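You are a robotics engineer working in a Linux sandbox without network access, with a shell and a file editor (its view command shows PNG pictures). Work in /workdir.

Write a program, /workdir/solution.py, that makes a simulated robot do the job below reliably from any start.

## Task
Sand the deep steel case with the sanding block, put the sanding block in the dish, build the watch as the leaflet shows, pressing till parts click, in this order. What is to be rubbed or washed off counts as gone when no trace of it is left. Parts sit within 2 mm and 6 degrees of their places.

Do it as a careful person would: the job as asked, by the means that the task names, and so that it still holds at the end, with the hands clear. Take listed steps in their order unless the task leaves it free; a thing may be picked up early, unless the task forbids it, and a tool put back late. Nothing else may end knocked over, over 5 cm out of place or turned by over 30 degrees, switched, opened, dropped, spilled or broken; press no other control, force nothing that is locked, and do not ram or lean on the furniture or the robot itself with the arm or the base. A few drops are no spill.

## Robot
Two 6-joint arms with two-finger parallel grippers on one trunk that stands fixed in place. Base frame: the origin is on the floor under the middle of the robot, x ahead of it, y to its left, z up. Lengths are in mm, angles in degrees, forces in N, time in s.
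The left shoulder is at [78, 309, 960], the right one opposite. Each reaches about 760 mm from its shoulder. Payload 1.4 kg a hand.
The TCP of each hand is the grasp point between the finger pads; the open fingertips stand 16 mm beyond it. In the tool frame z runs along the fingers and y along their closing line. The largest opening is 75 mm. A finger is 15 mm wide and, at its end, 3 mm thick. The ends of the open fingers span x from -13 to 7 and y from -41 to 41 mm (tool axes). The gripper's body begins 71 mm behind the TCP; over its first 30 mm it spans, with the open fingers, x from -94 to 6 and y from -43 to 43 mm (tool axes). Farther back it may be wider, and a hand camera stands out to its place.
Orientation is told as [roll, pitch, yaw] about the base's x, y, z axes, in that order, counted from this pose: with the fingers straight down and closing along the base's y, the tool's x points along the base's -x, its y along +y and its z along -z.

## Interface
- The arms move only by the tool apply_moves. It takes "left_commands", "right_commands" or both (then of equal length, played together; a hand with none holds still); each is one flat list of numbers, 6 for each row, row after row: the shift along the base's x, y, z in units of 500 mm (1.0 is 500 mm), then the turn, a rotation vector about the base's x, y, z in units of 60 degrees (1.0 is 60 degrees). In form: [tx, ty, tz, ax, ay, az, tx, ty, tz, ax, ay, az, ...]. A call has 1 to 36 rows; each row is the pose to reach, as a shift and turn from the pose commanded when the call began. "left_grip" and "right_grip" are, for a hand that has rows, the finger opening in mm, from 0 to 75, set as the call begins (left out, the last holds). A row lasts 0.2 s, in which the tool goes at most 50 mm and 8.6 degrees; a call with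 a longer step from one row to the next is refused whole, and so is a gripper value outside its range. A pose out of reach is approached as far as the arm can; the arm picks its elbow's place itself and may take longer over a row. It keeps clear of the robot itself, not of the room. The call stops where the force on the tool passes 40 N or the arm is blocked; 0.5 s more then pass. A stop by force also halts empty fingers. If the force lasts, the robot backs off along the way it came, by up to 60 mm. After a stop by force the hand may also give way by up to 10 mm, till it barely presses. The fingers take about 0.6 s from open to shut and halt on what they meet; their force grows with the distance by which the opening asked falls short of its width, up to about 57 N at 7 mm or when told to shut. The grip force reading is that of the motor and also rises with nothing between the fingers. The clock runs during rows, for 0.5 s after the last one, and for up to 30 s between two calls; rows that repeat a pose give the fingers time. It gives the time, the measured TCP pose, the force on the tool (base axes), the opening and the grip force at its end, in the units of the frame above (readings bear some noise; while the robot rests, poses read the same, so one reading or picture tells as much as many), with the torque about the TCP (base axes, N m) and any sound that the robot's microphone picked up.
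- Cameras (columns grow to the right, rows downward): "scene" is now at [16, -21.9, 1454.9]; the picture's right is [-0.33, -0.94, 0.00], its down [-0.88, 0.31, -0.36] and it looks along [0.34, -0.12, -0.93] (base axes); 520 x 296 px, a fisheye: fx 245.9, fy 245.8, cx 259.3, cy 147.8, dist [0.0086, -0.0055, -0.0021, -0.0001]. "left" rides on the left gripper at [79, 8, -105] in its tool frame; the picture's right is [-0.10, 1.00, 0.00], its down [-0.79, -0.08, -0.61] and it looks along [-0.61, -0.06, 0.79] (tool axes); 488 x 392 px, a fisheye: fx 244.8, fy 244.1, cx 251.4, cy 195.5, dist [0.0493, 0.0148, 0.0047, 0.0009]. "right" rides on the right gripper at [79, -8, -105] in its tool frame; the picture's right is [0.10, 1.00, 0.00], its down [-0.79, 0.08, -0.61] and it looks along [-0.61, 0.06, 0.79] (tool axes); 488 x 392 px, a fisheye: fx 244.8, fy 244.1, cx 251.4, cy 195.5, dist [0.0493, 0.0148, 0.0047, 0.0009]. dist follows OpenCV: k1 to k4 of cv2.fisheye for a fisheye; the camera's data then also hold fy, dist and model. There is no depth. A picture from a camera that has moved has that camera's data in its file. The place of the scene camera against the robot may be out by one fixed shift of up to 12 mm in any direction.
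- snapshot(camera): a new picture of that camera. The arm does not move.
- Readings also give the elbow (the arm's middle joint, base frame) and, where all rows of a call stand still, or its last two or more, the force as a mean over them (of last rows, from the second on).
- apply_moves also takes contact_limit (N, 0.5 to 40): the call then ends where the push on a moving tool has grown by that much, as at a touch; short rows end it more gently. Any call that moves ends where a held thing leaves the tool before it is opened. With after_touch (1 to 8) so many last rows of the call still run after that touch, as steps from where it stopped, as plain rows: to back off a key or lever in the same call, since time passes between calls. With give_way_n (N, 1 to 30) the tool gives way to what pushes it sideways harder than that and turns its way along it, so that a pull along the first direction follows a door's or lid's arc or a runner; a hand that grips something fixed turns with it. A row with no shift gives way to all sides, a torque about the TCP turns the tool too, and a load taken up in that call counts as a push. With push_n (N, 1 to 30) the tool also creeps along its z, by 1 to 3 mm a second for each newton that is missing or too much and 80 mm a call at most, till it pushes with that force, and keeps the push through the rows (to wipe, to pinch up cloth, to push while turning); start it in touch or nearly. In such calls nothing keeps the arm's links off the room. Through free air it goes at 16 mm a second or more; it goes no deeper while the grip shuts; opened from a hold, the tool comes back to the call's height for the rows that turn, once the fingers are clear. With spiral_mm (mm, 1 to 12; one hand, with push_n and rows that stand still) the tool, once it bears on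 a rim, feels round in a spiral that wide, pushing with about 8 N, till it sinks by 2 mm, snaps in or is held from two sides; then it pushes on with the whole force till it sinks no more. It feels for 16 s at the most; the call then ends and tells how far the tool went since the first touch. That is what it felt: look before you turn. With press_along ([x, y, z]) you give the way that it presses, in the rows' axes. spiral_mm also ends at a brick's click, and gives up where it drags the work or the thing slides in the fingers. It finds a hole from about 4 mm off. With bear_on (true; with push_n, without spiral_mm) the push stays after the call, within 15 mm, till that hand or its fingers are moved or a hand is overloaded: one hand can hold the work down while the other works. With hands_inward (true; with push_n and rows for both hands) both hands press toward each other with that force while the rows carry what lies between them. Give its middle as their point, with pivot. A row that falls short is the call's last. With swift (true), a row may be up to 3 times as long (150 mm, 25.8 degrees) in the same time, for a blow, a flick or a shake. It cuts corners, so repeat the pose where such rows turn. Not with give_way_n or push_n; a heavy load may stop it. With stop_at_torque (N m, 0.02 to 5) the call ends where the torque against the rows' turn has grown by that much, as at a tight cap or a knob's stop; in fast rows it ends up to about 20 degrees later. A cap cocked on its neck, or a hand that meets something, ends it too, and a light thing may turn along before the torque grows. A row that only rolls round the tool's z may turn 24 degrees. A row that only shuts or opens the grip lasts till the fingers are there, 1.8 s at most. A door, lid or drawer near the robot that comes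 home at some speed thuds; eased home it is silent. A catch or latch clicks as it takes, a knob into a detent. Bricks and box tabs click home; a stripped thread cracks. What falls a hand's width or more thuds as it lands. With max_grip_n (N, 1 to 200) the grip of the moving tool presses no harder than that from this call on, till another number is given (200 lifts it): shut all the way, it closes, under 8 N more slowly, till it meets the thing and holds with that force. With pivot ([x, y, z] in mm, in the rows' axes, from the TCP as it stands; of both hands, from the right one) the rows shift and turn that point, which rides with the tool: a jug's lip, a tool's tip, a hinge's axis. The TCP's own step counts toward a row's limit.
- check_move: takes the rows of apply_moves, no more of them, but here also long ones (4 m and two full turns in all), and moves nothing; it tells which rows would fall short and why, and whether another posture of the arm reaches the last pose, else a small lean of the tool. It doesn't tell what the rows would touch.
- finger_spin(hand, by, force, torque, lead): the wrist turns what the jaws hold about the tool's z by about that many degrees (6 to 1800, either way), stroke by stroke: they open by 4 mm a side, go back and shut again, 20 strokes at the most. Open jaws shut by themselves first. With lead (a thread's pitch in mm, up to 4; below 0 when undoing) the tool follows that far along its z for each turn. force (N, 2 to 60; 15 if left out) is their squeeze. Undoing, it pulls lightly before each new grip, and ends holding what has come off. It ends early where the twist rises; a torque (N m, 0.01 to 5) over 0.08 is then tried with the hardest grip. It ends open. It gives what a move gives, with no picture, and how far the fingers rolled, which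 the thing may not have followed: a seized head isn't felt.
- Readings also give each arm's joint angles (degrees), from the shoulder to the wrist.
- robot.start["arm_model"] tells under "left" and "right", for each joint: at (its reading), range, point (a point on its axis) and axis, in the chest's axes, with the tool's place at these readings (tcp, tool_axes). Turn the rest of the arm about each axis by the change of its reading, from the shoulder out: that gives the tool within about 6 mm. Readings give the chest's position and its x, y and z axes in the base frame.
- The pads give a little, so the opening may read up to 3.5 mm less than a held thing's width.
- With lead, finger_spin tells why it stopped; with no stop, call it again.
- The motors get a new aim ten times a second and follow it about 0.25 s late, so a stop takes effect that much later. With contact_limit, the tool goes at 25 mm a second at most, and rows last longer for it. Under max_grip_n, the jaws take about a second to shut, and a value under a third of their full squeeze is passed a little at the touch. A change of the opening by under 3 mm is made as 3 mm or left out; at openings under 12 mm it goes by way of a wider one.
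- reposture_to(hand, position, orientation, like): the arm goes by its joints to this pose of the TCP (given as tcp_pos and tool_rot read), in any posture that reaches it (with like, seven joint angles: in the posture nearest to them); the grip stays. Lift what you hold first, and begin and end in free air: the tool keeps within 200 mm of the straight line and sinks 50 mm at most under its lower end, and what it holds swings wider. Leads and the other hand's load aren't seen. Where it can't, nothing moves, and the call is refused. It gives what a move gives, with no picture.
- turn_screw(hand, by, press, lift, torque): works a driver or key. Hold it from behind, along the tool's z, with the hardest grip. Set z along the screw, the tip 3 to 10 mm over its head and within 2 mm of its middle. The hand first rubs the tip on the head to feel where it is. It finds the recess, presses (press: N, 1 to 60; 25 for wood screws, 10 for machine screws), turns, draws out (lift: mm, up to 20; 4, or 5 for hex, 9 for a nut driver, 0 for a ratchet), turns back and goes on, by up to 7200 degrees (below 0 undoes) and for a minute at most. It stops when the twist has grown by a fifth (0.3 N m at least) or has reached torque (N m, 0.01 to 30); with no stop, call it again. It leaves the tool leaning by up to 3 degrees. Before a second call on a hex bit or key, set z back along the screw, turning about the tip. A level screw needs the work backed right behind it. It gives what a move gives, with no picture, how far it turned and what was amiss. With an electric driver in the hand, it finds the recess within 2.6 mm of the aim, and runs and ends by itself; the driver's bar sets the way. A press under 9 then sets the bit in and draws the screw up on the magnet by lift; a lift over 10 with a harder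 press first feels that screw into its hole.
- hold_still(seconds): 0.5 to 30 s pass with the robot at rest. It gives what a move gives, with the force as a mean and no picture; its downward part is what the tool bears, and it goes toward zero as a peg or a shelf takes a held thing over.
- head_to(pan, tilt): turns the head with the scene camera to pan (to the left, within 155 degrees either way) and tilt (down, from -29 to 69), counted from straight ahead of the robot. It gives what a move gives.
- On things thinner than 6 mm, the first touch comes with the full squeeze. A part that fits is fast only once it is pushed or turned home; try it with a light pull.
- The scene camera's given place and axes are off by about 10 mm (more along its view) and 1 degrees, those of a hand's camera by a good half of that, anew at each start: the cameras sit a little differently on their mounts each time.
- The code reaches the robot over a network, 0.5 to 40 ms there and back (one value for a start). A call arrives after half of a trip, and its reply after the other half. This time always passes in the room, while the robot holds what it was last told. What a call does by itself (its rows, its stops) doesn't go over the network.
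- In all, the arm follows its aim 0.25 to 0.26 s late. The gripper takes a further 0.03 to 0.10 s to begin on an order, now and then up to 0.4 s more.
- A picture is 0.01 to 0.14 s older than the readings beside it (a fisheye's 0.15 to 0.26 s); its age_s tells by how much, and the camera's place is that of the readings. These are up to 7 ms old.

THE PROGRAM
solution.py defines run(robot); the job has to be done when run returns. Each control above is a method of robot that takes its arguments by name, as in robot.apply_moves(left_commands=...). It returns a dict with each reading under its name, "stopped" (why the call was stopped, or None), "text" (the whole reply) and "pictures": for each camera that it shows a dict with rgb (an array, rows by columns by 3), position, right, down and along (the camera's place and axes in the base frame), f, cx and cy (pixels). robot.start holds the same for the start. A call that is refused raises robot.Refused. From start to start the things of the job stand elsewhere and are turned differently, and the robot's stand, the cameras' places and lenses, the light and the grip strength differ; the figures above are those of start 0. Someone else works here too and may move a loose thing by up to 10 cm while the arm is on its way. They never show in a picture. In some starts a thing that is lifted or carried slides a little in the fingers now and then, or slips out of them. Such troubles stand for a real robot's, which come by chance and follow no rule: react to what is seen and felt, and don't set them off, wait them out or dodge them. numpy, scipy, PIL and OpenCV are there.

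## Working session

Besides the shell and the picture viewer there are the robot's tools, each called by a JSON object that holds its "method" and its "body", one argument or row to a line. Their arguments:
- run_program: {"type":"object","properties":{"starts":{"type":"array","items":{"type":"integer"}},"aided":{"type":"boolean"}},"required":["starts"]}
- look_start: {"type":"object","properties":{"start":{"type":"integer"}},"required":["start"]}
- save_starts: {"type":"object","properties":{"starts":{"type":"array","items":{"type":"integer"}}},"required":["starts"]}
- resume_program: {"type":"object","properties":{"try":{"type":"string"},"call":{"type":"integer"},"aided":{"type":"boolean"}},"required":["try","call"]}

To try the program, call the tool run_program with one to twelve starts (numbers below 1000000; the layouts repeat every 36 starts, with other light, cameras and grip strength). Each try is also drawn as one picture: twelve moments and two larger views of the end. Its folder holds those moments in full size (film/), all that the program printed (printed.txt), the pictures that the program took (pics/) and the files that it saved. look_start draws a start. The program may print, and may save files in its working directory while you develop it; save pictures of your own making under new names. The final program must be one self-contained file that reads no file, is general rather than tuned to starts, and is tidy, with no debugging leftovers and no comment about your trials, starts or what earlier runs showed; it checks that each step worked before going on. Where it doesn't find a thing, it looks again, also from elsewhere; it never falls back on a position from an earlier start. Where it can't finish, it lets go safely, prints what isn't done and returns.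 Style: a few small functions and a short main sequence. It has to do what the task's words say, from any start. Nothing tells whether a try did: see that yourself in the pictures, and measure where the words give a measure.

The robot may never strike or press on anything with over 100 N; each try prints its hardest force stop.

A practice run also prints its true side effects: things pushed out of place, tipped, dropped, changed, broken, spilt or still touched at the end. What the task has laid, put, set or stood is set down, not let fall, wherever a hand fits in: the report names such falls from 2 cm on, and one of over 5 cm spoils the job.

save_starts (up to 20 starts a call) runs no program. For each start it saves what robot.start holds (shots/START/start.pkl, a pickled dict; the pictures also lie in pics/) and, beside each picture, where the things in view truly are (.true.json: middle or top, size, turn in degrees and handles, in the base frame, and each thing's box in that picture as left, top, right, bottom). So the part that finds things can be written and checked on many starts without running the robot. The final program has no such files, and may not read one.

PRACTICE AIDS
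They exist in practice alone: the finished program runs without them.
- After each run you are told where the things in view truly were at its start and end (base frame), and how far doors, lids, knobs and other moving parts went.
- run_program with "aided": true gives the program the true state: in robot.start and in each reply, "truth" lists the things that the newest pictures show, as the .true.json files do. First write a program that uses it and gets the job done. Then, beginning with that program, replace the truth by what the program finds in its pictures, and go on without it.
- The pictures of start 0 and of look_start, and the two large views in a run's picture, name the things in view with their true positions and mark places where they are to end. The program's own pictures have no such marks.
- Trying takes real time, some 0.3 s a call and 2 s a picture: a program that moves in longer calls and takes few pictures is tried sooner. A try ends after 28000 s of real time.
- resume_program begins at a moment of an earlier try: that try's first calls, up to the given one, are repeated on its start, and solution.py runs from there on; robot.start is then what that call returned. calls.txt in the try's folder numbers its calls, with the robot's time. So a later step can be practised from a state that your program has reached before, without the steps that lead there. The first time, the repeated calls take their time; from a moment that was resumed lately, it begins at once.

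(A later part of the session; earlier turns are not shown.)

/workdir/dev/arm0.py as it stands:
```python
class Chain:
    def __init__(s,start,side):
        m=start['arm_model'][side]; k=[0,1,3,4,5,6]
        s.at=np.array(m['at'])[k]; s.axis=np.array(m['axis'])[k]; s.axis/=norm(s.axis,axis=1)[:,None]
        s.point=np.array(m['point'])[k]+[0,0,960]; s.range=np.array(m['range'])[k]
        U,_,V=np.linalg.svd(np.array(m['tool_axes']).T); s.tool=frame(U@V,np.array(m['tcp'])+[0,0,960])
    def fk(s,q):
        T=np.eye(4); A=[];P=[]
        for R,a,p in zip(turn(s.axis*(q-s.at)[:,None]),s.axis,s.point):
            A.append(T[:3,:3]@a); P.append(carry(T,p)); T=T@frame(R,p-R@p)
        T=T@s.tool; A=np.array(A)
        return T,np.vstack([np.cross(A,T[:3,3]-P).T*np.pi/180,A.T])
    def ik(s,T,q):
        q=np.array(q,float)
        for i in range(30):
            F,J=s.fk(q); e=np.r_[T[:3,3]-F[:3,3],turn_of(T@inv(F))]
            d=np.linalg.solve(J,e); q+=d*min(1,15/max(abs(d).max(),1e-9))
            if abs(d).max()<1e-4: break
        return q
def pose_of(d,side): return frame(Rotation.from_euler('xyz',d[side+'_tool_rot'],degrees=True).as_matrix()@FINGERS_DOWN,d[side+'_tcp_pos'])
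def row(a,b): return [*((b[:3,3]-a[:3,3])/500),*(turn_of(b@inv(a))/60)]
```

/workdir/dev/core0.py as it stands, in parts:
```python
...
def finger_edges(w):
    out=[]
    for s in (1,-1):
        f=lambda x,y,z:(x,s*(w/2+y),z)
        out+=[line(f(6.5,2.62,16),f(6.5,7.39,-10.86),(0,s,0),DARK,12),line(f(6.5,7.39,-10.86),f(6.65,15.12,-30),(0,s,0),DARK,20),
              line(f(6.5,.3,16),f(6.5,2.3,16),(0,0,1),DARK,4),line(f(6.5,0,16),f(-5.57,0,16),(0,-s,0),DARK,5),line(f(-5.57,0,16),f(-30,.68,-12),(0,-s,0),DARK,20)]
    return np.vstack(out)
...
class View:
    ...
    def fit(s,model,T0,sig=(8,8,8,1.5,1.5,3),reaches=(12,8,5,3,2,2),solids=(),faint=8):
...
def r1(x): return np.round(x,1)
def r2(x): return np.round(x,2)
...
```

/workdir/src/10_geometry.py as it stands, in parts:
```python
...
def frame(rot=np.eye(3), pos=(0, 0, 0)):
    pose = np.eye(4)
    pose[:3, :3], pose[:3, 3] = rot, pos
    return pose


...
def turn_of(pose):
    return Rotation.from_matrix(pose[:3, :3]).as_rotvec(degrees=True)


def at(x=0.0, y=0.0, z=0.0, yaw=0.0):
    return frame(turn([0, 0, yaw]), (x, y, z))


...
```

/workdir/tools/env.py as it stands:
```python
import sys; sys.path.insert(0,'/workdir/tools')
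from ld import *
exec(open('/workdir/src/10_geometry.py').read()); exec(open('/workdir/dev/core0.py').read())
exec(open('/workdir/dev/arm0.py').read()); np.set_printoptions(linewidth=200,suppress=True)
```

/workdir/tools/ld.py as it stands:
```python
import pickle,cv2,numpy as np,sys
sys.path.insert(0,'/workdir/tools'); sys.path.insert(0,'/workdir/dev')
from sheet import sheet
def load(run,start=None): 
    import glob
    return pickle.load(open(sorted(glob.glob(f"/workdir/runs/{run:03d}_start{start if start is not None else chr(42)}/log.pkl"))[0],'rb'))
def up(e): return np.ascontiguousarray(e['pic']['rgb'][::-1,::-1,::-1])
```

View /workdir/v/a.png

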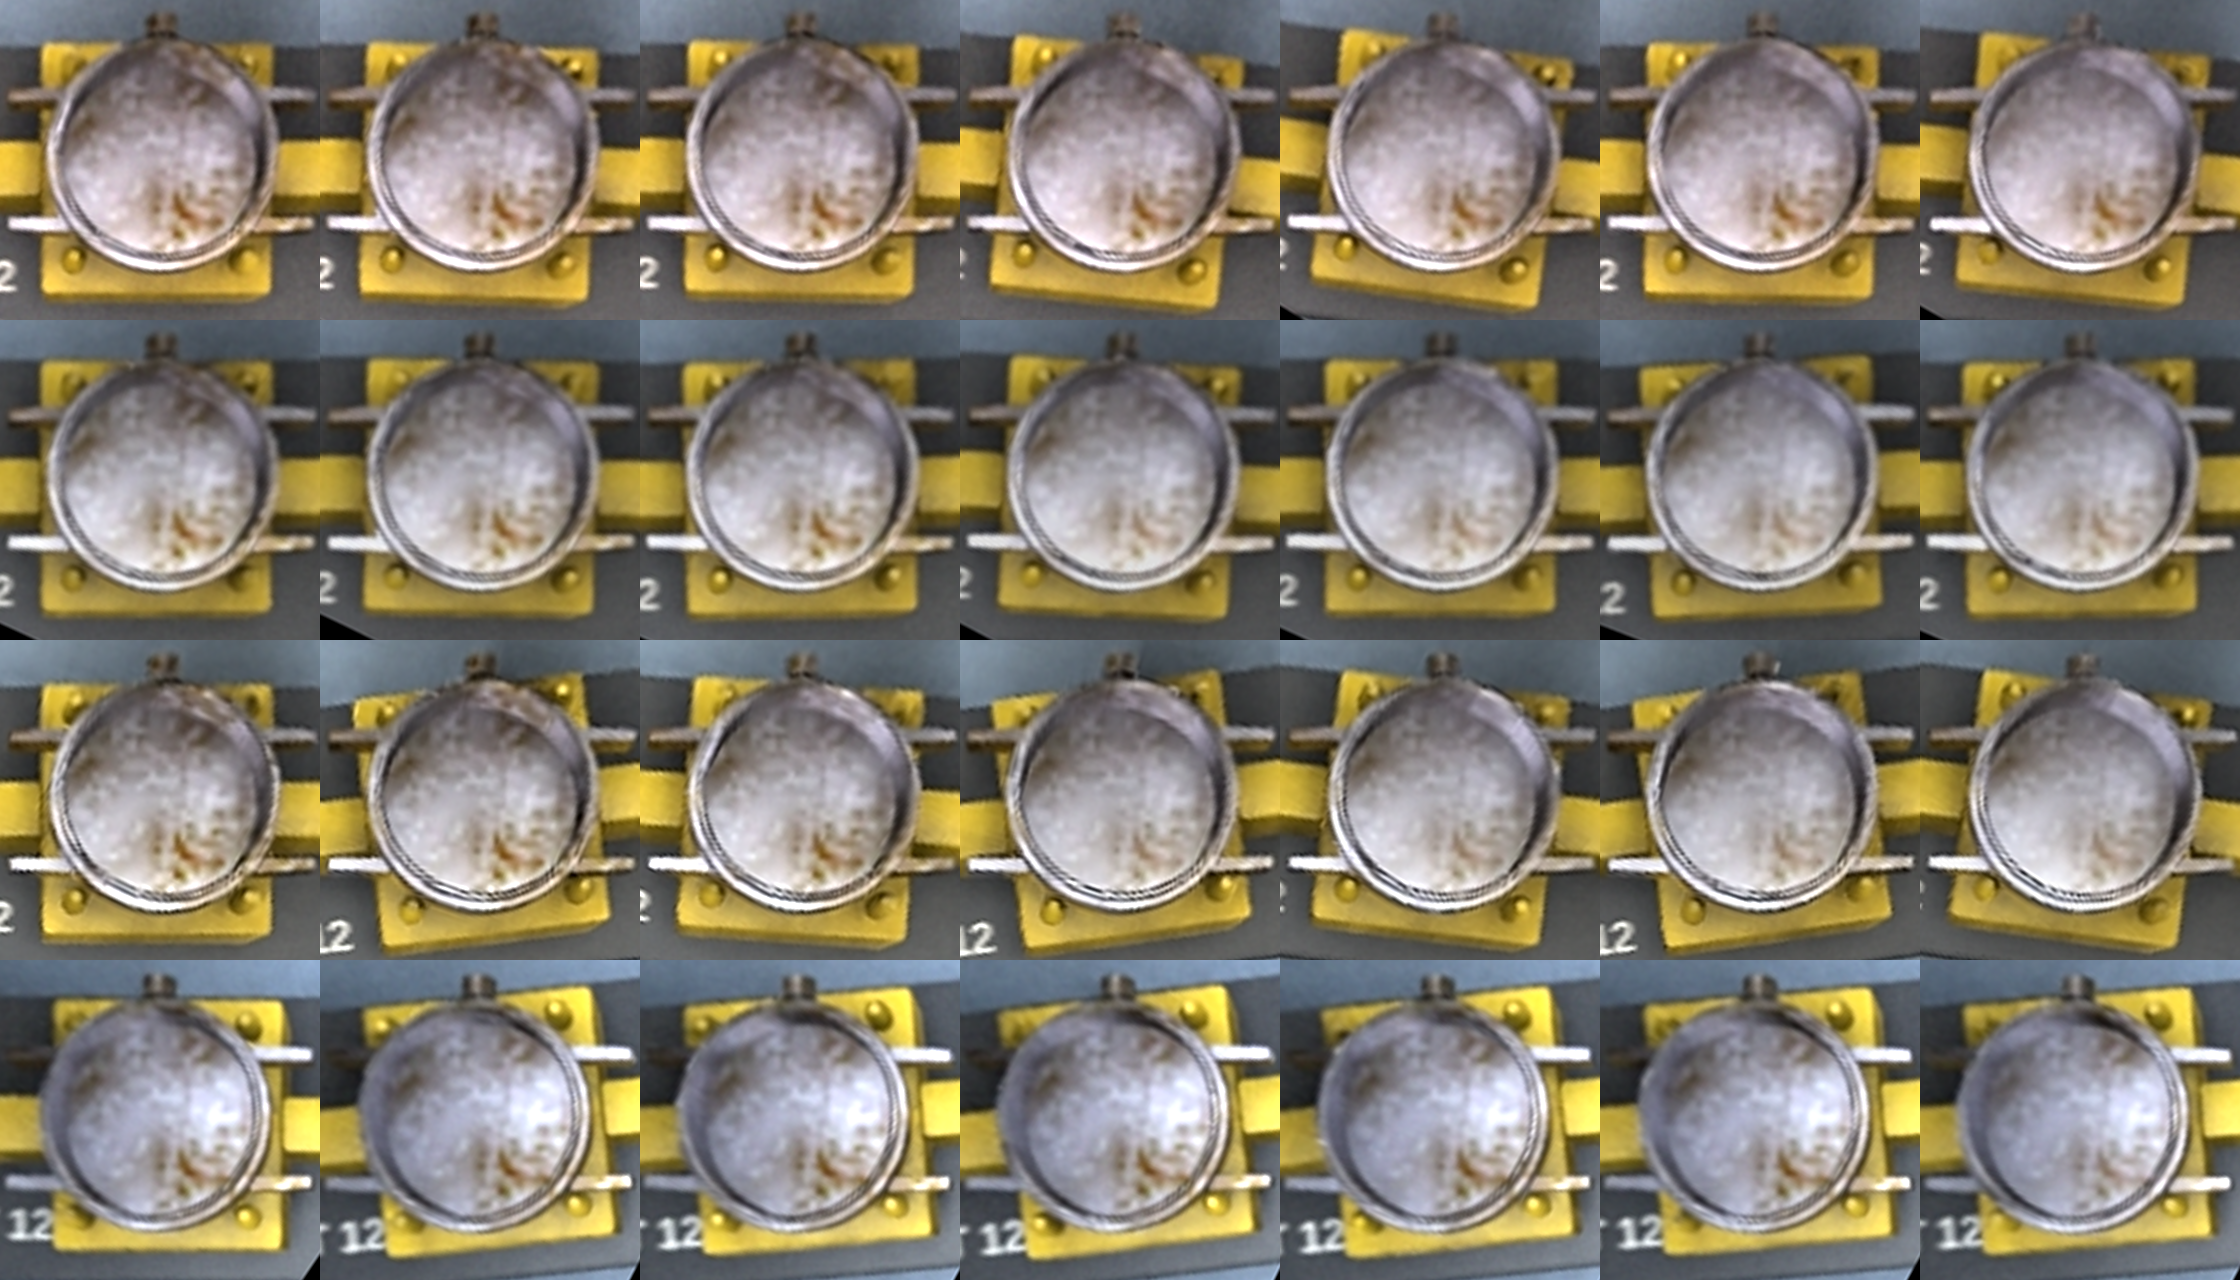

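```bash
cd /workdir
python3 - <<'E'
exec(open('/workdir/tools/env.py').read())
import glob,time
res=[]
for f in sorted(glob.glob('shots/*/start.pkl')):
    st=pickle.load(open(f,'rb'))
    for side in ('left','right'):
        pic=st['pictures'][side]; A=np.array([pic['right'],pic['down'],pic['along']]).T; U,_,V=np.linalg.svd(A)
        m=inv(pose_of(st,side))@frame(U@V,pic['position']); v=View(pic,m); M=finger_edges(st[side+'_grip_width'])
        T,q=v.fit(M,np.eye(4),(4,4,4,.5,.5,.5),(16,12,8,5,3,2))
        if q<.85:
            t=time.time(); o=[v.fit(M,at(*d),(4,4,4,.5,.5,.5),(16,12,8,5,3,2)) for d in 6*np.r_[np.eye(3),-np.eye(3)]]
            T,q2=max(o,key=lambda a:a[1]); print(f,side,r2(q),r2([a[1] for a in o]),r1(T[:3,3]),time.time()-t)
        res.append([*T[:3,3],*turn_of(T)])
print(r2(np.mean(res,0)),r2(np.std(res,0)),r1(np.abs(res).max(0)))
E
```

```text
shots/16/start.pkl right 0.16 [0.14 0.14 0.09 0.28 0.98 0.3 ] [  3.6 -13.1  -5.2] 0.12897014617919922
shots/29/start.pkl left 0.18 [0.16 0.14 0.14 0.99 0.99 0.52] [-6.3 -9.2 -0.9] 0.12150001525878906
shots/5/start.pkl left 0.14 [0.09 0.99 0.13 0.99 0.14 1.  ] [-6.6  6.2 -6.9] 0.11946606636047363
shots/6/start.pkl right 0.21 [0.28 0.99 0.19 0.99 0.16 0.99] [-6.7  7.  -0.7] 0.12287116050720215
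shots/60/start.pkl left 0.22 [0.17 0.08 0.21 0.25 0.98 0.36] [ -3.6 -10.8   1.6] 0.12001705169677734
shots/7/start.pkl right 0.51 [0.46 0.48 0.54 0.94 0.44 0.47] [-8.   4.8 13.9] 0.12131881713867188
[-0.87 -0.57 -1.24  0.12 -0.05  0.  ] [4.31 4.05 4.74 0.26 0.18 0.17] [ 9.9 13.1 13.9  0.8  0.4  0.4]
```

```bash
cd /workdir; ls; ls dev src tools runs; nproc; free -g
```

```text
dev
pics
runs
shots
solution.py
src
start0
tools
v
dev:
an1.py
an2.py
arm0.py
ba.py
ba4.pkl
board4.pkl
cal1.py
cal2.py
cal3.py
cam.py
core0.py
core1.py
e1.py
e10.py
e2.py
e3.py
e4.py
e5.py
e6.py
e7.py
e8.py
e9.py
fing4.pkl
holder4.pkl
kin.py
lib0.py
ortho.py
rust.py
vis.py

runs:
003_start1
004_start24
005_start24
006_start24
007_start24
008_start24
009_start24
009_start3
010_start24
011_start24
013_start132
013_start24
013_start60
013_start96

src:
10_geometry.py

tools:
env.py
ld.py
sheet.py
show.py
2
               total        used        free      shared  buff/cache   available
Mem:               3           0           3           0           0           3
Swap:              0           0           0
```

```bash
cd /workdir; cat src/10_geometry.py dev/core0.py
```

```text
import cv2
import numpy as np
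from numpy.linalg import inv, norm
from scipy.ndimage import gaussian_filter1d
from scipy.spatial.transform import Rotation

# ---------------------------------------------------------------- frames (4x4, mm, degrees)

UP = np.array([0.0, 0.0, 1.0])
FINGERS_DOWN = np.diag([-1.0, 1.0, -1.0])
TABLE = 740.0  # nominal; each look at a level thing ties the arm's readings to it


class Trouble(Exception):
    """A step did not work."""


def frame(rot=np.eye(3), pos=(0, 0, 0)):
    pose = np.eye(4)
    pose[:3, :3], pose[:3, 3] = rot, pos
    return pose


def turn(vector):
    return Rotation.from_rotvec(vector, degrees=True).as_matrix()


def turn_of(pose):
    return Rotation.from_matrix(pose[:3, :3]).as_rotvec(degrees=True)


def at(x=0.0, y=0.0, z=0.0, yaw=0.0):
    return frame(turn([0, 0, yaw]), (x, y, z))


def yaw_of(pose):
    return np.degrees(np.arctan2(pose[1, 0], pose[0, 0]))


def tilt_of(pose):
    return np.degrees(np.arccos(np.clip(pose[2, 2], -1, 1)))


def levelled(pose, z=None):
    return at(pose[0, 3], pose[1, 3], pose[2, 3] if z is None else z, yaw_of(pose))


def carry(pose, points):
    return np.asarray(points, float) @ pose[:3, :3].T + pose[:3, 3]


def wrap(angle):
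    return (angle + 180) % 360 - 180

def box(x0,x1,y0,y1): return np.array([[x0,y0],[x1,y0],[x1,y1],[x0,y1]],float)
def circle(r,n=48):
    a=np.arange(n)*2*np.pi/n; r=r/np.cos(np.pi/n); return np.c_[r*np.cos(a),r*np.sin(a)]
YELLOW,WOOD,BLUE,WHITE=(.5,.5,-1),(.7,0,-.7),(-.8,0,.4),(0,.2,.6)
LIGHT,DARK,ANY=(.33,.33,.33),(-.33,-.33,-.33),(0,0,0)
def prism(outline,z0,z1,top=None,crease=None,foot=None,gap=2.5,ns=None):
    rows=[]
    for k,(a,b) in enumerate(zip(outline,np.roll(outline,-1,0))):
        l=norm(b-a); t=np.r_[(b-a)/l,0]; o=np.cross(t,UP)
        n=ns[k] if ns else max(1,round(l/gap))
        for s in (np.arange(n)+.5)/n:
            q=a+s*(b-a)
            if top: rows.append([*q,z1,*t,*UP,*o,*(UP+o),*top])
            if crease: rows.append([*q,z1,*t,*UP,*-o,*o,*crease])
            if foot: rows.append([*q,z0,*t,*o,*-UP,*(o-UP),*foot])
        c=np.r_[a-outline[k-1],0]; c/=norm(c)
        if c@t<.5 and z1-z0>10 and foot:
            rows+=[[*a,z0+s*(z1-z0),*UP,*o,*np.cross(c,UP),*(o+np.cross(c,UP)),*top] for s in (.25,.42,.58,.75)]
    return np.array(rows)
def moved(m,x,y,z=0):
    m=m.copy(); m[:,:3]+=[x,y,z]; return m
def line(p,q,out,colour,n,view=np.array([-.5,0,.86])):
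    p,q,out=map(np.array,(p,q,out)); t=(q-p)/norm(q-p)
    return np.array([[*(p+s*(q-p)),*t,*view,*-view,*out,*colour] for s in (np.arange(n)+.5)/n])
def finger_edges(w):
    out=[]
    for s in (1,-1):
        f=lambda x,y,z:(x,s*(w/2+y),z)
        out+=[line(f(6.5,2.62,16),f(6.5,7.39,-10.86),(0,s,0),DARK,12),line(f(6.5,7.39,-10.86),f(6.65,15.12,-30),(0,s,0),DARK,20),
              line(f(6.5,.3,16),f(6.5,2.3,16),(0,0,1),DARK,4),line(f(6.5,0,16),f(-5.57,0,16),(0,-s,0),DARK,5),line(f(-5.57,0,16),f(-30,.68,-12),(0,-s,0),DARK,20)]
    return np.vstack(out)
def finger_solids(w):
    S=[]
    for s in (1,-1):
        for pts in ([(6.5,0,16),(6.5,2.6,16),(-5.6,0,16),(-5.6,2.6,16),(6.5,0,-11),(6.5,7.4,-11),(-30,0,-11),(-30,7.4,-11)],
                    [(6.5,0,-11),(6.5,7.4,-11),(-30,0,-11),(-30,7.4,-11),(7,0,-56),(7,27,-56),(-60,0,-40),(-60,20,-50)]):
            S.append(np.array(pts,float)*[1,s,1]+[0,s*w/2,0])
    S.append(np.array([(x,y,z) for x in (-94,8) for y in (-70,70) for z in (-58,-100)],float))
    return S
def drum(r,z0,z1): return np.array([[*q,z] for q in circle(r,24) for z in (z0,z1)])
class View:
    def __init__(s,pic,pose):
        s.pic=pic; s.rgb=pic['rgb'].astype(np.float32); s.pose=pose; s.hidden=np.zeros(s.rgb.shape[:2],np.uint8)
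    def project(s,X):
        pic=s.pic; X=carry(inv(s.pose),X)
        r=np.hypot(X[...,0],X[...,1])+1e-12; t=np.arctan2(r,X[...,2]); k=pic['dist']; t2=t*t
        q=t*(1+t2*(k[0]+t2*(k[1]+t2*(k[2]+t2*k[3]))))/r
        return np.stack([pic['cx']+pic['f']*q*X[...,0],pic['cy']+pic['fy']*q*X[...,1]],-1)
    def mask(s,solids,grow=2):
        m=np.zeros_like(s.hidden)
        for X in solids: cv2.fillConvexPoly(m,cv2.convexHull(np.round(s.project(X)).astype(np.int32)),1)
        return cv2.dilate(m,np.ones((2*grow+1,)*2))
    def edges(s,model,T,reach,hidden):
        P=carry(T,model[:,:3]); t,A,B,O=(model[:,i:i+3]@T[:3,:3].T for i in (3,6,9,12))
        uv=s.project(P); h,w=hidden.shape; V=P-s.pose[:3,3]
        ok=((A*V).sum(1)*(B*V).sum(1)<0)&(uv[:,0]>4)&(uv[:,0]<w-5)&(uv[:,1]>4)&(uv[:,1]<h-5)
        ok[ok]=hidden[np.round(uv[ok,1]).astype(int),np.round(uv[ok,0]).astype(int)]==0
        idx=np.flatnonzero(ok); P,t,O,uv=P[ok],t[ok],O[ok],uv[ok]
        if len(uv)==0: return idx,uv,uv,np.zeros(0)
        al=s.project(P+.1*t)-uv; al/=norm(al,axis=1)[:,None]+1e-12
        n=al[:,::-1]*[1,-1]; n*=np.sign(((s.project(P+.1*O)-uv)*n).sum(1))[:,None]
        q=np.arange(-reach-1.5,reach+1.6,.5)
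        g=uv[:,None,None]+q[None,:,None,None]*n[:,None,None]+np.array([-1.3,0,1.3])[None,None,:,None]*al[:,None,None]
        g=g.reshape(len(uv),-1,2).astype(np.float32)
        prof=cv2.remap(s.rgb,g[...,0],g[...,1],cv2.INTER_CUBIC,borderMode=cv2.BORDER_REPLICATE).reshape(len(uv),len(q),3,3).mean(2)
        d=-2*gaussian_filter1d(prof,1.0,axis=1,order=1,mode='nearest')
        col=model[ok,15:18]
        e=np.where(col.any(1)[:,None],np.einsum('nsc,nc->ns',d,col),norm(d,axis=2)/1.7)
        peak=np.zeros_like(e); peak[:,2:-2]=np.where((e[:,2:-2]>=e[:,1:-3])&(e[:,2:-2]>e[:,3:-1]),e[:,2:-2],0)
        k=np.clip(np.argmax(np.sqrt(np.maximum(peak,0))*np.exp(-.5*(q/reach)**2),1),2,len(q)-3); r=np.arange(len(k))
        a,b,c=e[r,k-1],e[r,k],e[r,k+1]
        off=q[k]+.5*np.clip(.5*(a-c)/np.minimum(a-2*b+c,-1e-6),-1,1)
        return idx,uv+off[:,None]*n,n,np.maximum(peak[r,k],0)
    def fit(s,model,T0,sig=(8,8,8,1.5,1.5,3),reaches=(12,8,5,3,2,2),solids=(),faint=8):
        x=np.zeros(6); sig=np.array(sig,float)
        def pose(x): return T0@frame(turn(x[3:]),x[:3])
        for reach in reaches:
            idx,uv,n,st=s.edges(model,pose(x),reach,s.hidden|s.mask([carry(pose(x),S) for S in solids],1))
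            w0=np.clip(st/faint,0,1)**2
            def res(x): return ((s.project(carry(pose(x),model[idx,:3]))-uv)*n).sum(1)
            for it in range(4):
                r=res(x); J=np.array([(res(x+1e-3*e)-r)/1e-3 for e in np.eye(6)]).T
                c=.25*reach; w=w0/(1+(r/c)**2)**2/(c*2)**2
                x=x-np.linalg.solve(J.T@(w[:,None]*J)+np.diag(sig**-2),J.T@(w*r)+x/sig**2)
        r=res(x); good=(abs(r)<.8)&(st>.37*faint)
        s.marks=getattr(s,'marks',[])+[(s.project(carry(pose(x),model[idx,:3])),good)]
        return pose(x),(np.mean(good) if len(r) else 0)
    def draw(s,scale=3,crop=None):
        im=cv2.resize(np.clip(255*(s.rgb[...,::-1]/255.)**.75,0,255).astype(np.uint8),None,fx=scale,fy=scale,interpolation=cv2.INTER_CUBIC)
        for q,good in getattr(s,'marks',[]):
            for a,g in zip(q,good): cv2.circle(im,tuple(np.round((a+.5)*scale-.5).astype(int)),1 if scale>2 else 0,(0,255,0) if g else (0,0,255),-1)
        im=im[::-1,::-1]
        if crop: im=im[int(crop[1]*scale):int(crop[3]*scale),int(crop[0]*scale):int(crop[2]*scale)]
        return im.copy()
HOLDER=np.vstack([prism(box(-32,32,-146.5,106),0,6,(0,0,-1),LIGHT,gap=4),prism(box(-25,25,-23,23),6,22,YELLOW,LIGHT,YELLOW),prism(box(-5,5,-140,99),6,22.2,YELLOW,LIGHT,YELLOW)])
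BOARD=prism(box(-67.5,67.5,-60,60),0,7,WOOD,LIGHT,gap=3)
RING=np.vstack([prism(circle(18.5),0,4.5,WHITE,WHITE),prism(circle(14.3)[::-1],0,4.5,WHITE,WHITE)])
DIAL=prism(circle(18.0),0,6,BLUE,BLUE)
GLASS=prism(circle(20),0,2,ANY,ANY)
BEZEL=prism(circle(18.75)[::-1],0,6.5,(.5,.5,0),(.5,.5,0))
def tool(az,pitch): return frame(Rotation.from_euler('yz',[-pitch,az],degrees=True).as_matrix()@FINGERS_DOWN)
def tip(az,pitch):
    """tool pose with the lowest point of the fingertips' middle at the origin"""
    x=.5+6*np.clip(pitch/8,-1,1)
    return tool(az,pitch)@at(-x,0,-16)
LOG=[]; N=[0]
class Hand:
    def __init__(s,robot,side):
        s.robot=robot; s.side=side; s.error=np.eye(4); s.note(robot.start)
        pic=robot.start['pictures'][side]
        A=np.array([pic['right'],pic['down'],pic['along']]).T; U,_,V=np.linalg.svd(A)
        m=inv(s.read)@frame(U@V,pic['position'])
        v=View(pic,m); T,q=v.fit(finger_edges(s.width),np.eye(4),(4,4,4,.5,.5,.5),(16,12,8,5,3,2))
        s.mount=inv(T)@m; print(side,'mount',np.round(T[:3,3],2),np.round(turn_of(T),2),round(q,2))
    def note(s,d):
        s.reply=d; s.read=frame(Rotation.from_euler('xyz',d[s.side+'_tool_rot'],degrees=True).as_matrix()@FINGERS_DOWN,d[s.side+'_tcp_pos'])
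        s.width=d[s.side+'_grip_width']; s.force=np.array(d[s.side+'_wrist_force'])
    @property
    def pose(s): return s.error@s.read
    def play(s,rows,grip=None,say='',**kw):
        a={s.side+'_commands':[float(x) for r in rows for x in (*(np.array(r[:3])/500),*(np.array(r[3:])/60))]}
        if grip is not None: a[s.side+'_grip']=grip
        d=s.robot.apply_moves(**a,**kw); s.note(d)
        extra=[l for l in d['text'].split('\n') if not l.startswith(('left_','right_','chest','head','clock','left joints','right joints'))]
        if extra or say: print('  ',say,d['clock'],'F',s.force,'w',s.width,d[s.side+'_grasp_force'],extra)
        return d
    def move(s,T,grip=None,step=35,hold=1,say='',**kw):
        G=inv(s.error)@T; d=G[:3,3]-s.read[:3,3]; w=turn_of(G@inv(s.read))
        n=int(max(1,np.ceil(norm(d)/step),np.ceil(norm(w)/7)))
        return s.play([np.r_[d,w]*min(i/n,1) for i in range(1,n+1+hold)],grip,say,**kw)
    def settle(s,T,tol=.3,grip=None,tries=5,verbose=False,**kw):
        for i in range(tries):
            s.move(T,grip if i==0 else None,**kw)
            e=s.pose[:3,3]-T[:3,3]
            if verbose: print('   settle',np.round(e,2),np.round(turn_of(s.pose@inv(T)),2),s.force)
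            if norm(e)<tol: break
    def look(s,tag=''):
        d=s.robot.snapshot(camera=s.side); s.truth={t['name']:t for t in d.get('truth',[]) if 'centre' in t}
        v=View(d['pictures'][s.side],s.pose@s.mount); v.hidden=v.mask([carry(s.pose,S) for S in finger_solids(s.width)])
        LOG.append(dict(tag=tag,pic=v.pic,read=s.read.copy(),error=s.error.copy(),mount=s.mount,width=s.width,truth=s.truth,side=s.side,view=v))
        return v
    def anchor(s,v,seen,true):
        fix=true@inv(seen); s.error=fix@s.error; v.pose=fix@v.pose
def save():
    import pickle
    for e in LOG: e['marks']=getattr(e.pop('view'),'marks',[])
    pickle.dump(LOG,open('log.pkl','wb'))
def r1(x): return np.round(x,1)
def r2(x): return np.round(x,2)
def tpose(t,z=TABLE): return at(*t['centre'][:2],z,t['yaw'])
CASE=drum(23,22,34)
def see_holder(h,holder,tag,solids=(),reaches=(5,3,2,2)):
    v=h.look(tag); v.hidden|=v.mask(solids)
    T,q=v.fit(HOLDER,holder,solids=[CASE],reaches=reaches); print('  holder',r2(T[:3,3]-holder[:3,3]),r2(turn_of(T@inv(holder))),r2(q))
    h.anchor(v,T,holder); return v
```

```bash
cd /workdir; cat dev/arm0.py dev/core1.py dev/e10.py; cat tools/show.py tools/ld.py tools/env.py
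```

```text
class Chain:
    def __init__(s,start,side):
        m=start['arm_model'][side]; k=[0,1,3,4,5,6]
        s.at=np.array(m['at'])[k]; s.axis=np.array(m['axis'])[k]; s.axis/=norm(s.axis,axis=1)[:,None]
        s.point=np.array(m['point'])[k]+[0,0,960]; s.range=np.array(m['range'])[k]
        U,_,V=np.linalg.svd(np.array(m['tool_axes']).T); s.tool=frame(U@V,np.array(m['tcp'])+[0,0,960])
    def fk(s,q):
        T=np.eye(4); A=[];P=[]
        for R,a,p in zip(turn(s.axis*(q-s.at)[:,None]),s.axis,s.point):
            A.append(T[:3,:3]@a); P.append(carry(T,p)); T=T@frame(R,p-R@p)
        T=T@s.tool; A=np.array(A)
        return T,np.vstack([np.cross(A,T[:3,3]-P).T*np.pi/180,A.T])
    def ik(s,T,q):
        q=np.array(q,float)
        for i in range(30):
            F,J=s.fk(q); e=np.r_[T[:3,3]-F[:3,3],turn_of(T@inv(F))]
            d=np.linalg.solve(J,e); q+=d*min(1,15/max(abs(d).max(),1e-9))
            if abs(d).max()<1e-4: break
        return q
def pose_of(d,side): return frame(Rotation.from_euler('xyz',d[side+'_tool_rot'],degrees=True).as_matrix()@FINGERS_DOWN,d[side+'_tcp_pos'])
def row(a,b): return [*((b[:3,3]-a[:3,3])/500),*(turn_of(b@inv(a))/60)]
STIFF=np.array([80,80,80,10,10,10.])
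class Hand(Hand):
    def __init__(s,robot,side):
        s.chain=Chain(robot.start,side); s.preload=np.zeros(6); super().__init__(robot,side)
    def note(s,d):
        super().note(d); s.q=s.chain.ik(s.read,np.array(d[s.side+'_joint angles'])[[0,1,3,4,5,6]])
    def bend(s,q,F,point):
        T,J=s.chain.fk(q); F=np.array(F,float)
        return np.degrees((np.radians(1)**-1*J[:3].T@F/1000+J[3:].T@np.cross(T[:3,:3]@point/1000,F))/STIFF)
    def joints(s,T): return s.chain.ik(inv(s.error)@T,s.q)
    def through(s,base,qs,**kw):
        B=s.chain.fk(base)[0]; rows=[]
        for q in qs:
            T=s.chain.fk(q)[0]; rows.append(np.r_[T[:3,3]-B[:3,3],turn_of(T@inv(B))])
        return s.play(rows,**kw)
    def fine(s,T,tol=.45,tries=4,verbose=False):
        sc=np.array([.6,.6,.6,1.5,1.5,2]); g=1
        for i in range(tries):
            d=(s.joints(T)-s.q)*g
            s.through(s.q,[s.q+d+sc*(1-k/15)*(1,1,-1,-1)[k%4] for k in range(16)]); g=.7
            e=s.pose[:3,3]-T[:3,3]
            if verbose: print('   fine',r2(e))
            if norm(e)<tol: break
BLOCK=prism(box(-22,22,-12.5,12.5),0,22,(0,0,-1),None,(0,0,-1))
def run(robot):
    try: go(robot)
    finally: save()
def go(robot):
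    L=Hand(robot,'left'); T={t['name']:t for t in robot.start['truth'] if 'centre' in t}
    R=Hand(robot,'right'); R.move(at(300,-350,960)@tip(0,0))
    holder=at(*T['deep steel case']['centre'][:2],TABLE)
    L.move(holder@at(0,0,150)@tip(-20,10))
    L.move(holder@at(10,0,75)@tip(-20,10))
    see_holder(L,holder,'h0',reaches=(24,16,10,6,3,2,2))
    blk=tpose(T['sanding block']); az=wrap(2*(yaw_of(blk)+20))/2-20
    L.move(at(0,0,30)@L.pose)
    L.settle(at(*blk[:2,3],TABLE+45)@tip(az,10),grip=50,tries=2)
    v=L.look('blk'); B,q=v.fit(BLOCK,blk,sig=(6,6,3,.5,.5,3)); print(r2(B[:3,3]-blk[:3,3]),q); L.anchor(v,B,blk)
    L.settle(at(*blk[:2,3],TABLE+5)@tip(az,10),tol=.6,tries=3)
    L.move(L.pose,grip=0,hold=5,say='grip')
    held=inv(L.pose)@blk
    L.move(at(0,0,60)@L.pose)
    var={7.2:0,26.5:1,24.6:2,12.6:3}[robot.start['head pan, tilt'][0]]; A=holder@at(0,0,33.5,yaw_of(blk)-az-20+(80 if var==3 else 0))
    L.settle(at(0,0,12)@A@inv(held),tol=1,tries=2)
    sol=lambda:[carry(L.pose@held,[[x,y,z] for x in (-23,23) for y in (-13,13) for z in (0,22)])]
    see_holder(L,holder,'hb',solids=sol(),reaches=(8,5,3,2,2)); print(L.truth['sanding block'],r1((L.pose@held@at(0,0,11))[:3,3]))
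    def rust():
        L.move(at(0,0,15)@A@inv(held)); L.move(A@at(-40,0,35)@inv(held)); L.look('rust'); print(L.truth['sanding block']['tilt'],L.truth['deep steel case'])
    def off(): return (inv(A)@L.pose@held)[:3,3]
    def series(N,amp,c,tilt=0,calls=2):
        d=np.eye(3)[1]; o=np.array([c,0,0]); Rt=frame(turn([0,tilt,0])); z=abs(np.radians(tilt))*18
        L.move(A@at(*o[:2],12)@inv(held)); L.fine(A@at(*o[:2],3+z)@Rt@inv(held),tol=1,tries=1)
        cmd=L.q.copy(); lead=.33*N
        def q_at(x,f):
            q=L.joints(A@at(*(o+x*d+z*UP))@Rt@inv(held)); return q+L.bend(q,A[:3,:3]@(f*d-N*UP),held[:3,3])
        q0=q_at(0,0); L.through(cmd,[cmd+(q0-cmd)*k/3 for k in (1,2,3)]); cmd=q0
        a,b=q_at(amp,lead),q_at(-amp,-lead); ends=[]
        for i in range(calls):
            qs=[]
            for j in range(7):
                qs+=[cmd+(a-cmd)*f if not qs else qs[-1]*0+p+(a-p)*f for p in [qs[-1] if qs else cmd] for f in (.2,.5,.8,1,1)]; a,b=b,a
            L.through(cmd,qs); cmd=qs[-1]; ends.append(r1(off()))
        L.look('rub'); t=L.truth['sanding block']
        print('series',N,amp,c,tilt,ends,L.force,t['centre'],t['tilt'])
        q=L.joints(L.pose); L.through(cmd,[cmd+(q-cmd)*k/3 for k in (1,2,3)]); L.move(at(0,0,12)@L.pose)
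        rust()
    rust()
    for k in range(6):
        s=(-1)**k
        series(*((6,10,0),(10,10,5*s),(6,14,4*s,3*s),(6,10,0))[var])
import sys; sys.path.insert(0,'/workdir/tools')
from ld import *
def drawn(e,scale=3,crop=None,marks=True):
    im=cv2.resize(np.clip(255*(e['pic']['rgb'][...,::-1]/255.)**.75,0,255).astype(np.uint8),None,fx=scale,fy=scale,interpolation=cv2.INTER_CUBIC)
    for q,good in e.get('marks',[]) if marks else []:
        for a,g in zip(q,good): cv2.circle(im,tuple(np.round((a+.5)*scale-.5).astype(int)),1 if scale>2.5 else 0,(0,255,0) if g else (0,0,255),-1)
    if e.get('side')!='scene': im=im[::-1,::-1]
    if crop: im=im[int(crop[1]*scale):int(crop[3]*scale),int(crop[0]*scale):int(crop[2]*scale)]
    return im.copy()
if __name__=='__main__':
    # run cols scale crop|- indices...
    L=load(int(sys.argv[1])); cols=int(sys.argv[2]); scale=float(sys.argv[3]); c=sys.argv[4]
    marks=not c.startswith('n'); c=c.lstrip('n')
    crop={'-':None,'c':[145,145,345,305],'w':[60,120,430,392]}.get(c,0)
    if crop==0: crop=[int(x) for x in c.split(',')]
    idx=[]
    for a in sys.argv[5:]:
        if a.lstrip('-').isdigit(): idx.append(int(a)%len(L))
        elif ':' in a: x,y=a.split(':'); idx+=list(range(len(L)))[int(x) if x else None:int(y) if y else None]
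        else: idx+=[i for i,e in enumerate(L) if e['tag']==a]
    sheet([drawn(L[i],scale,crop,marks) for i in idx],'/workdir/v/a.png',cols,1,labels=[f"{i} {L[i]['tag']}" for i in idx])
import pickle,cv2,numpy as np,sys
sys.path.insert(0,'/workdir/tools'); sys.path.insert(0,'/workdir/dev')
from sheet import sheet
def load(run,start=None): 
    import glob
    return pickle.load(open(sorted(glob.glob(f"/workdir/runs/{run:03d}_start{start if start is not None else chr(42)}/log.pkl"))[0],'rb'))
def up(e): return np.ascontiguousarray(e['pic']['rgb'][::-1,::-1,::-1])
import sys; sys.path.insert(0,'/workdir/tools')
from ld import *
exec(open('/workdir/src/10_geometry.py').read()); exec(open('/workdir/dev/core0.py').read())
exec(open('/workdir/dev/arm0.py').read()); np.set_printoptions(linewidth=200,suppress=True)
```

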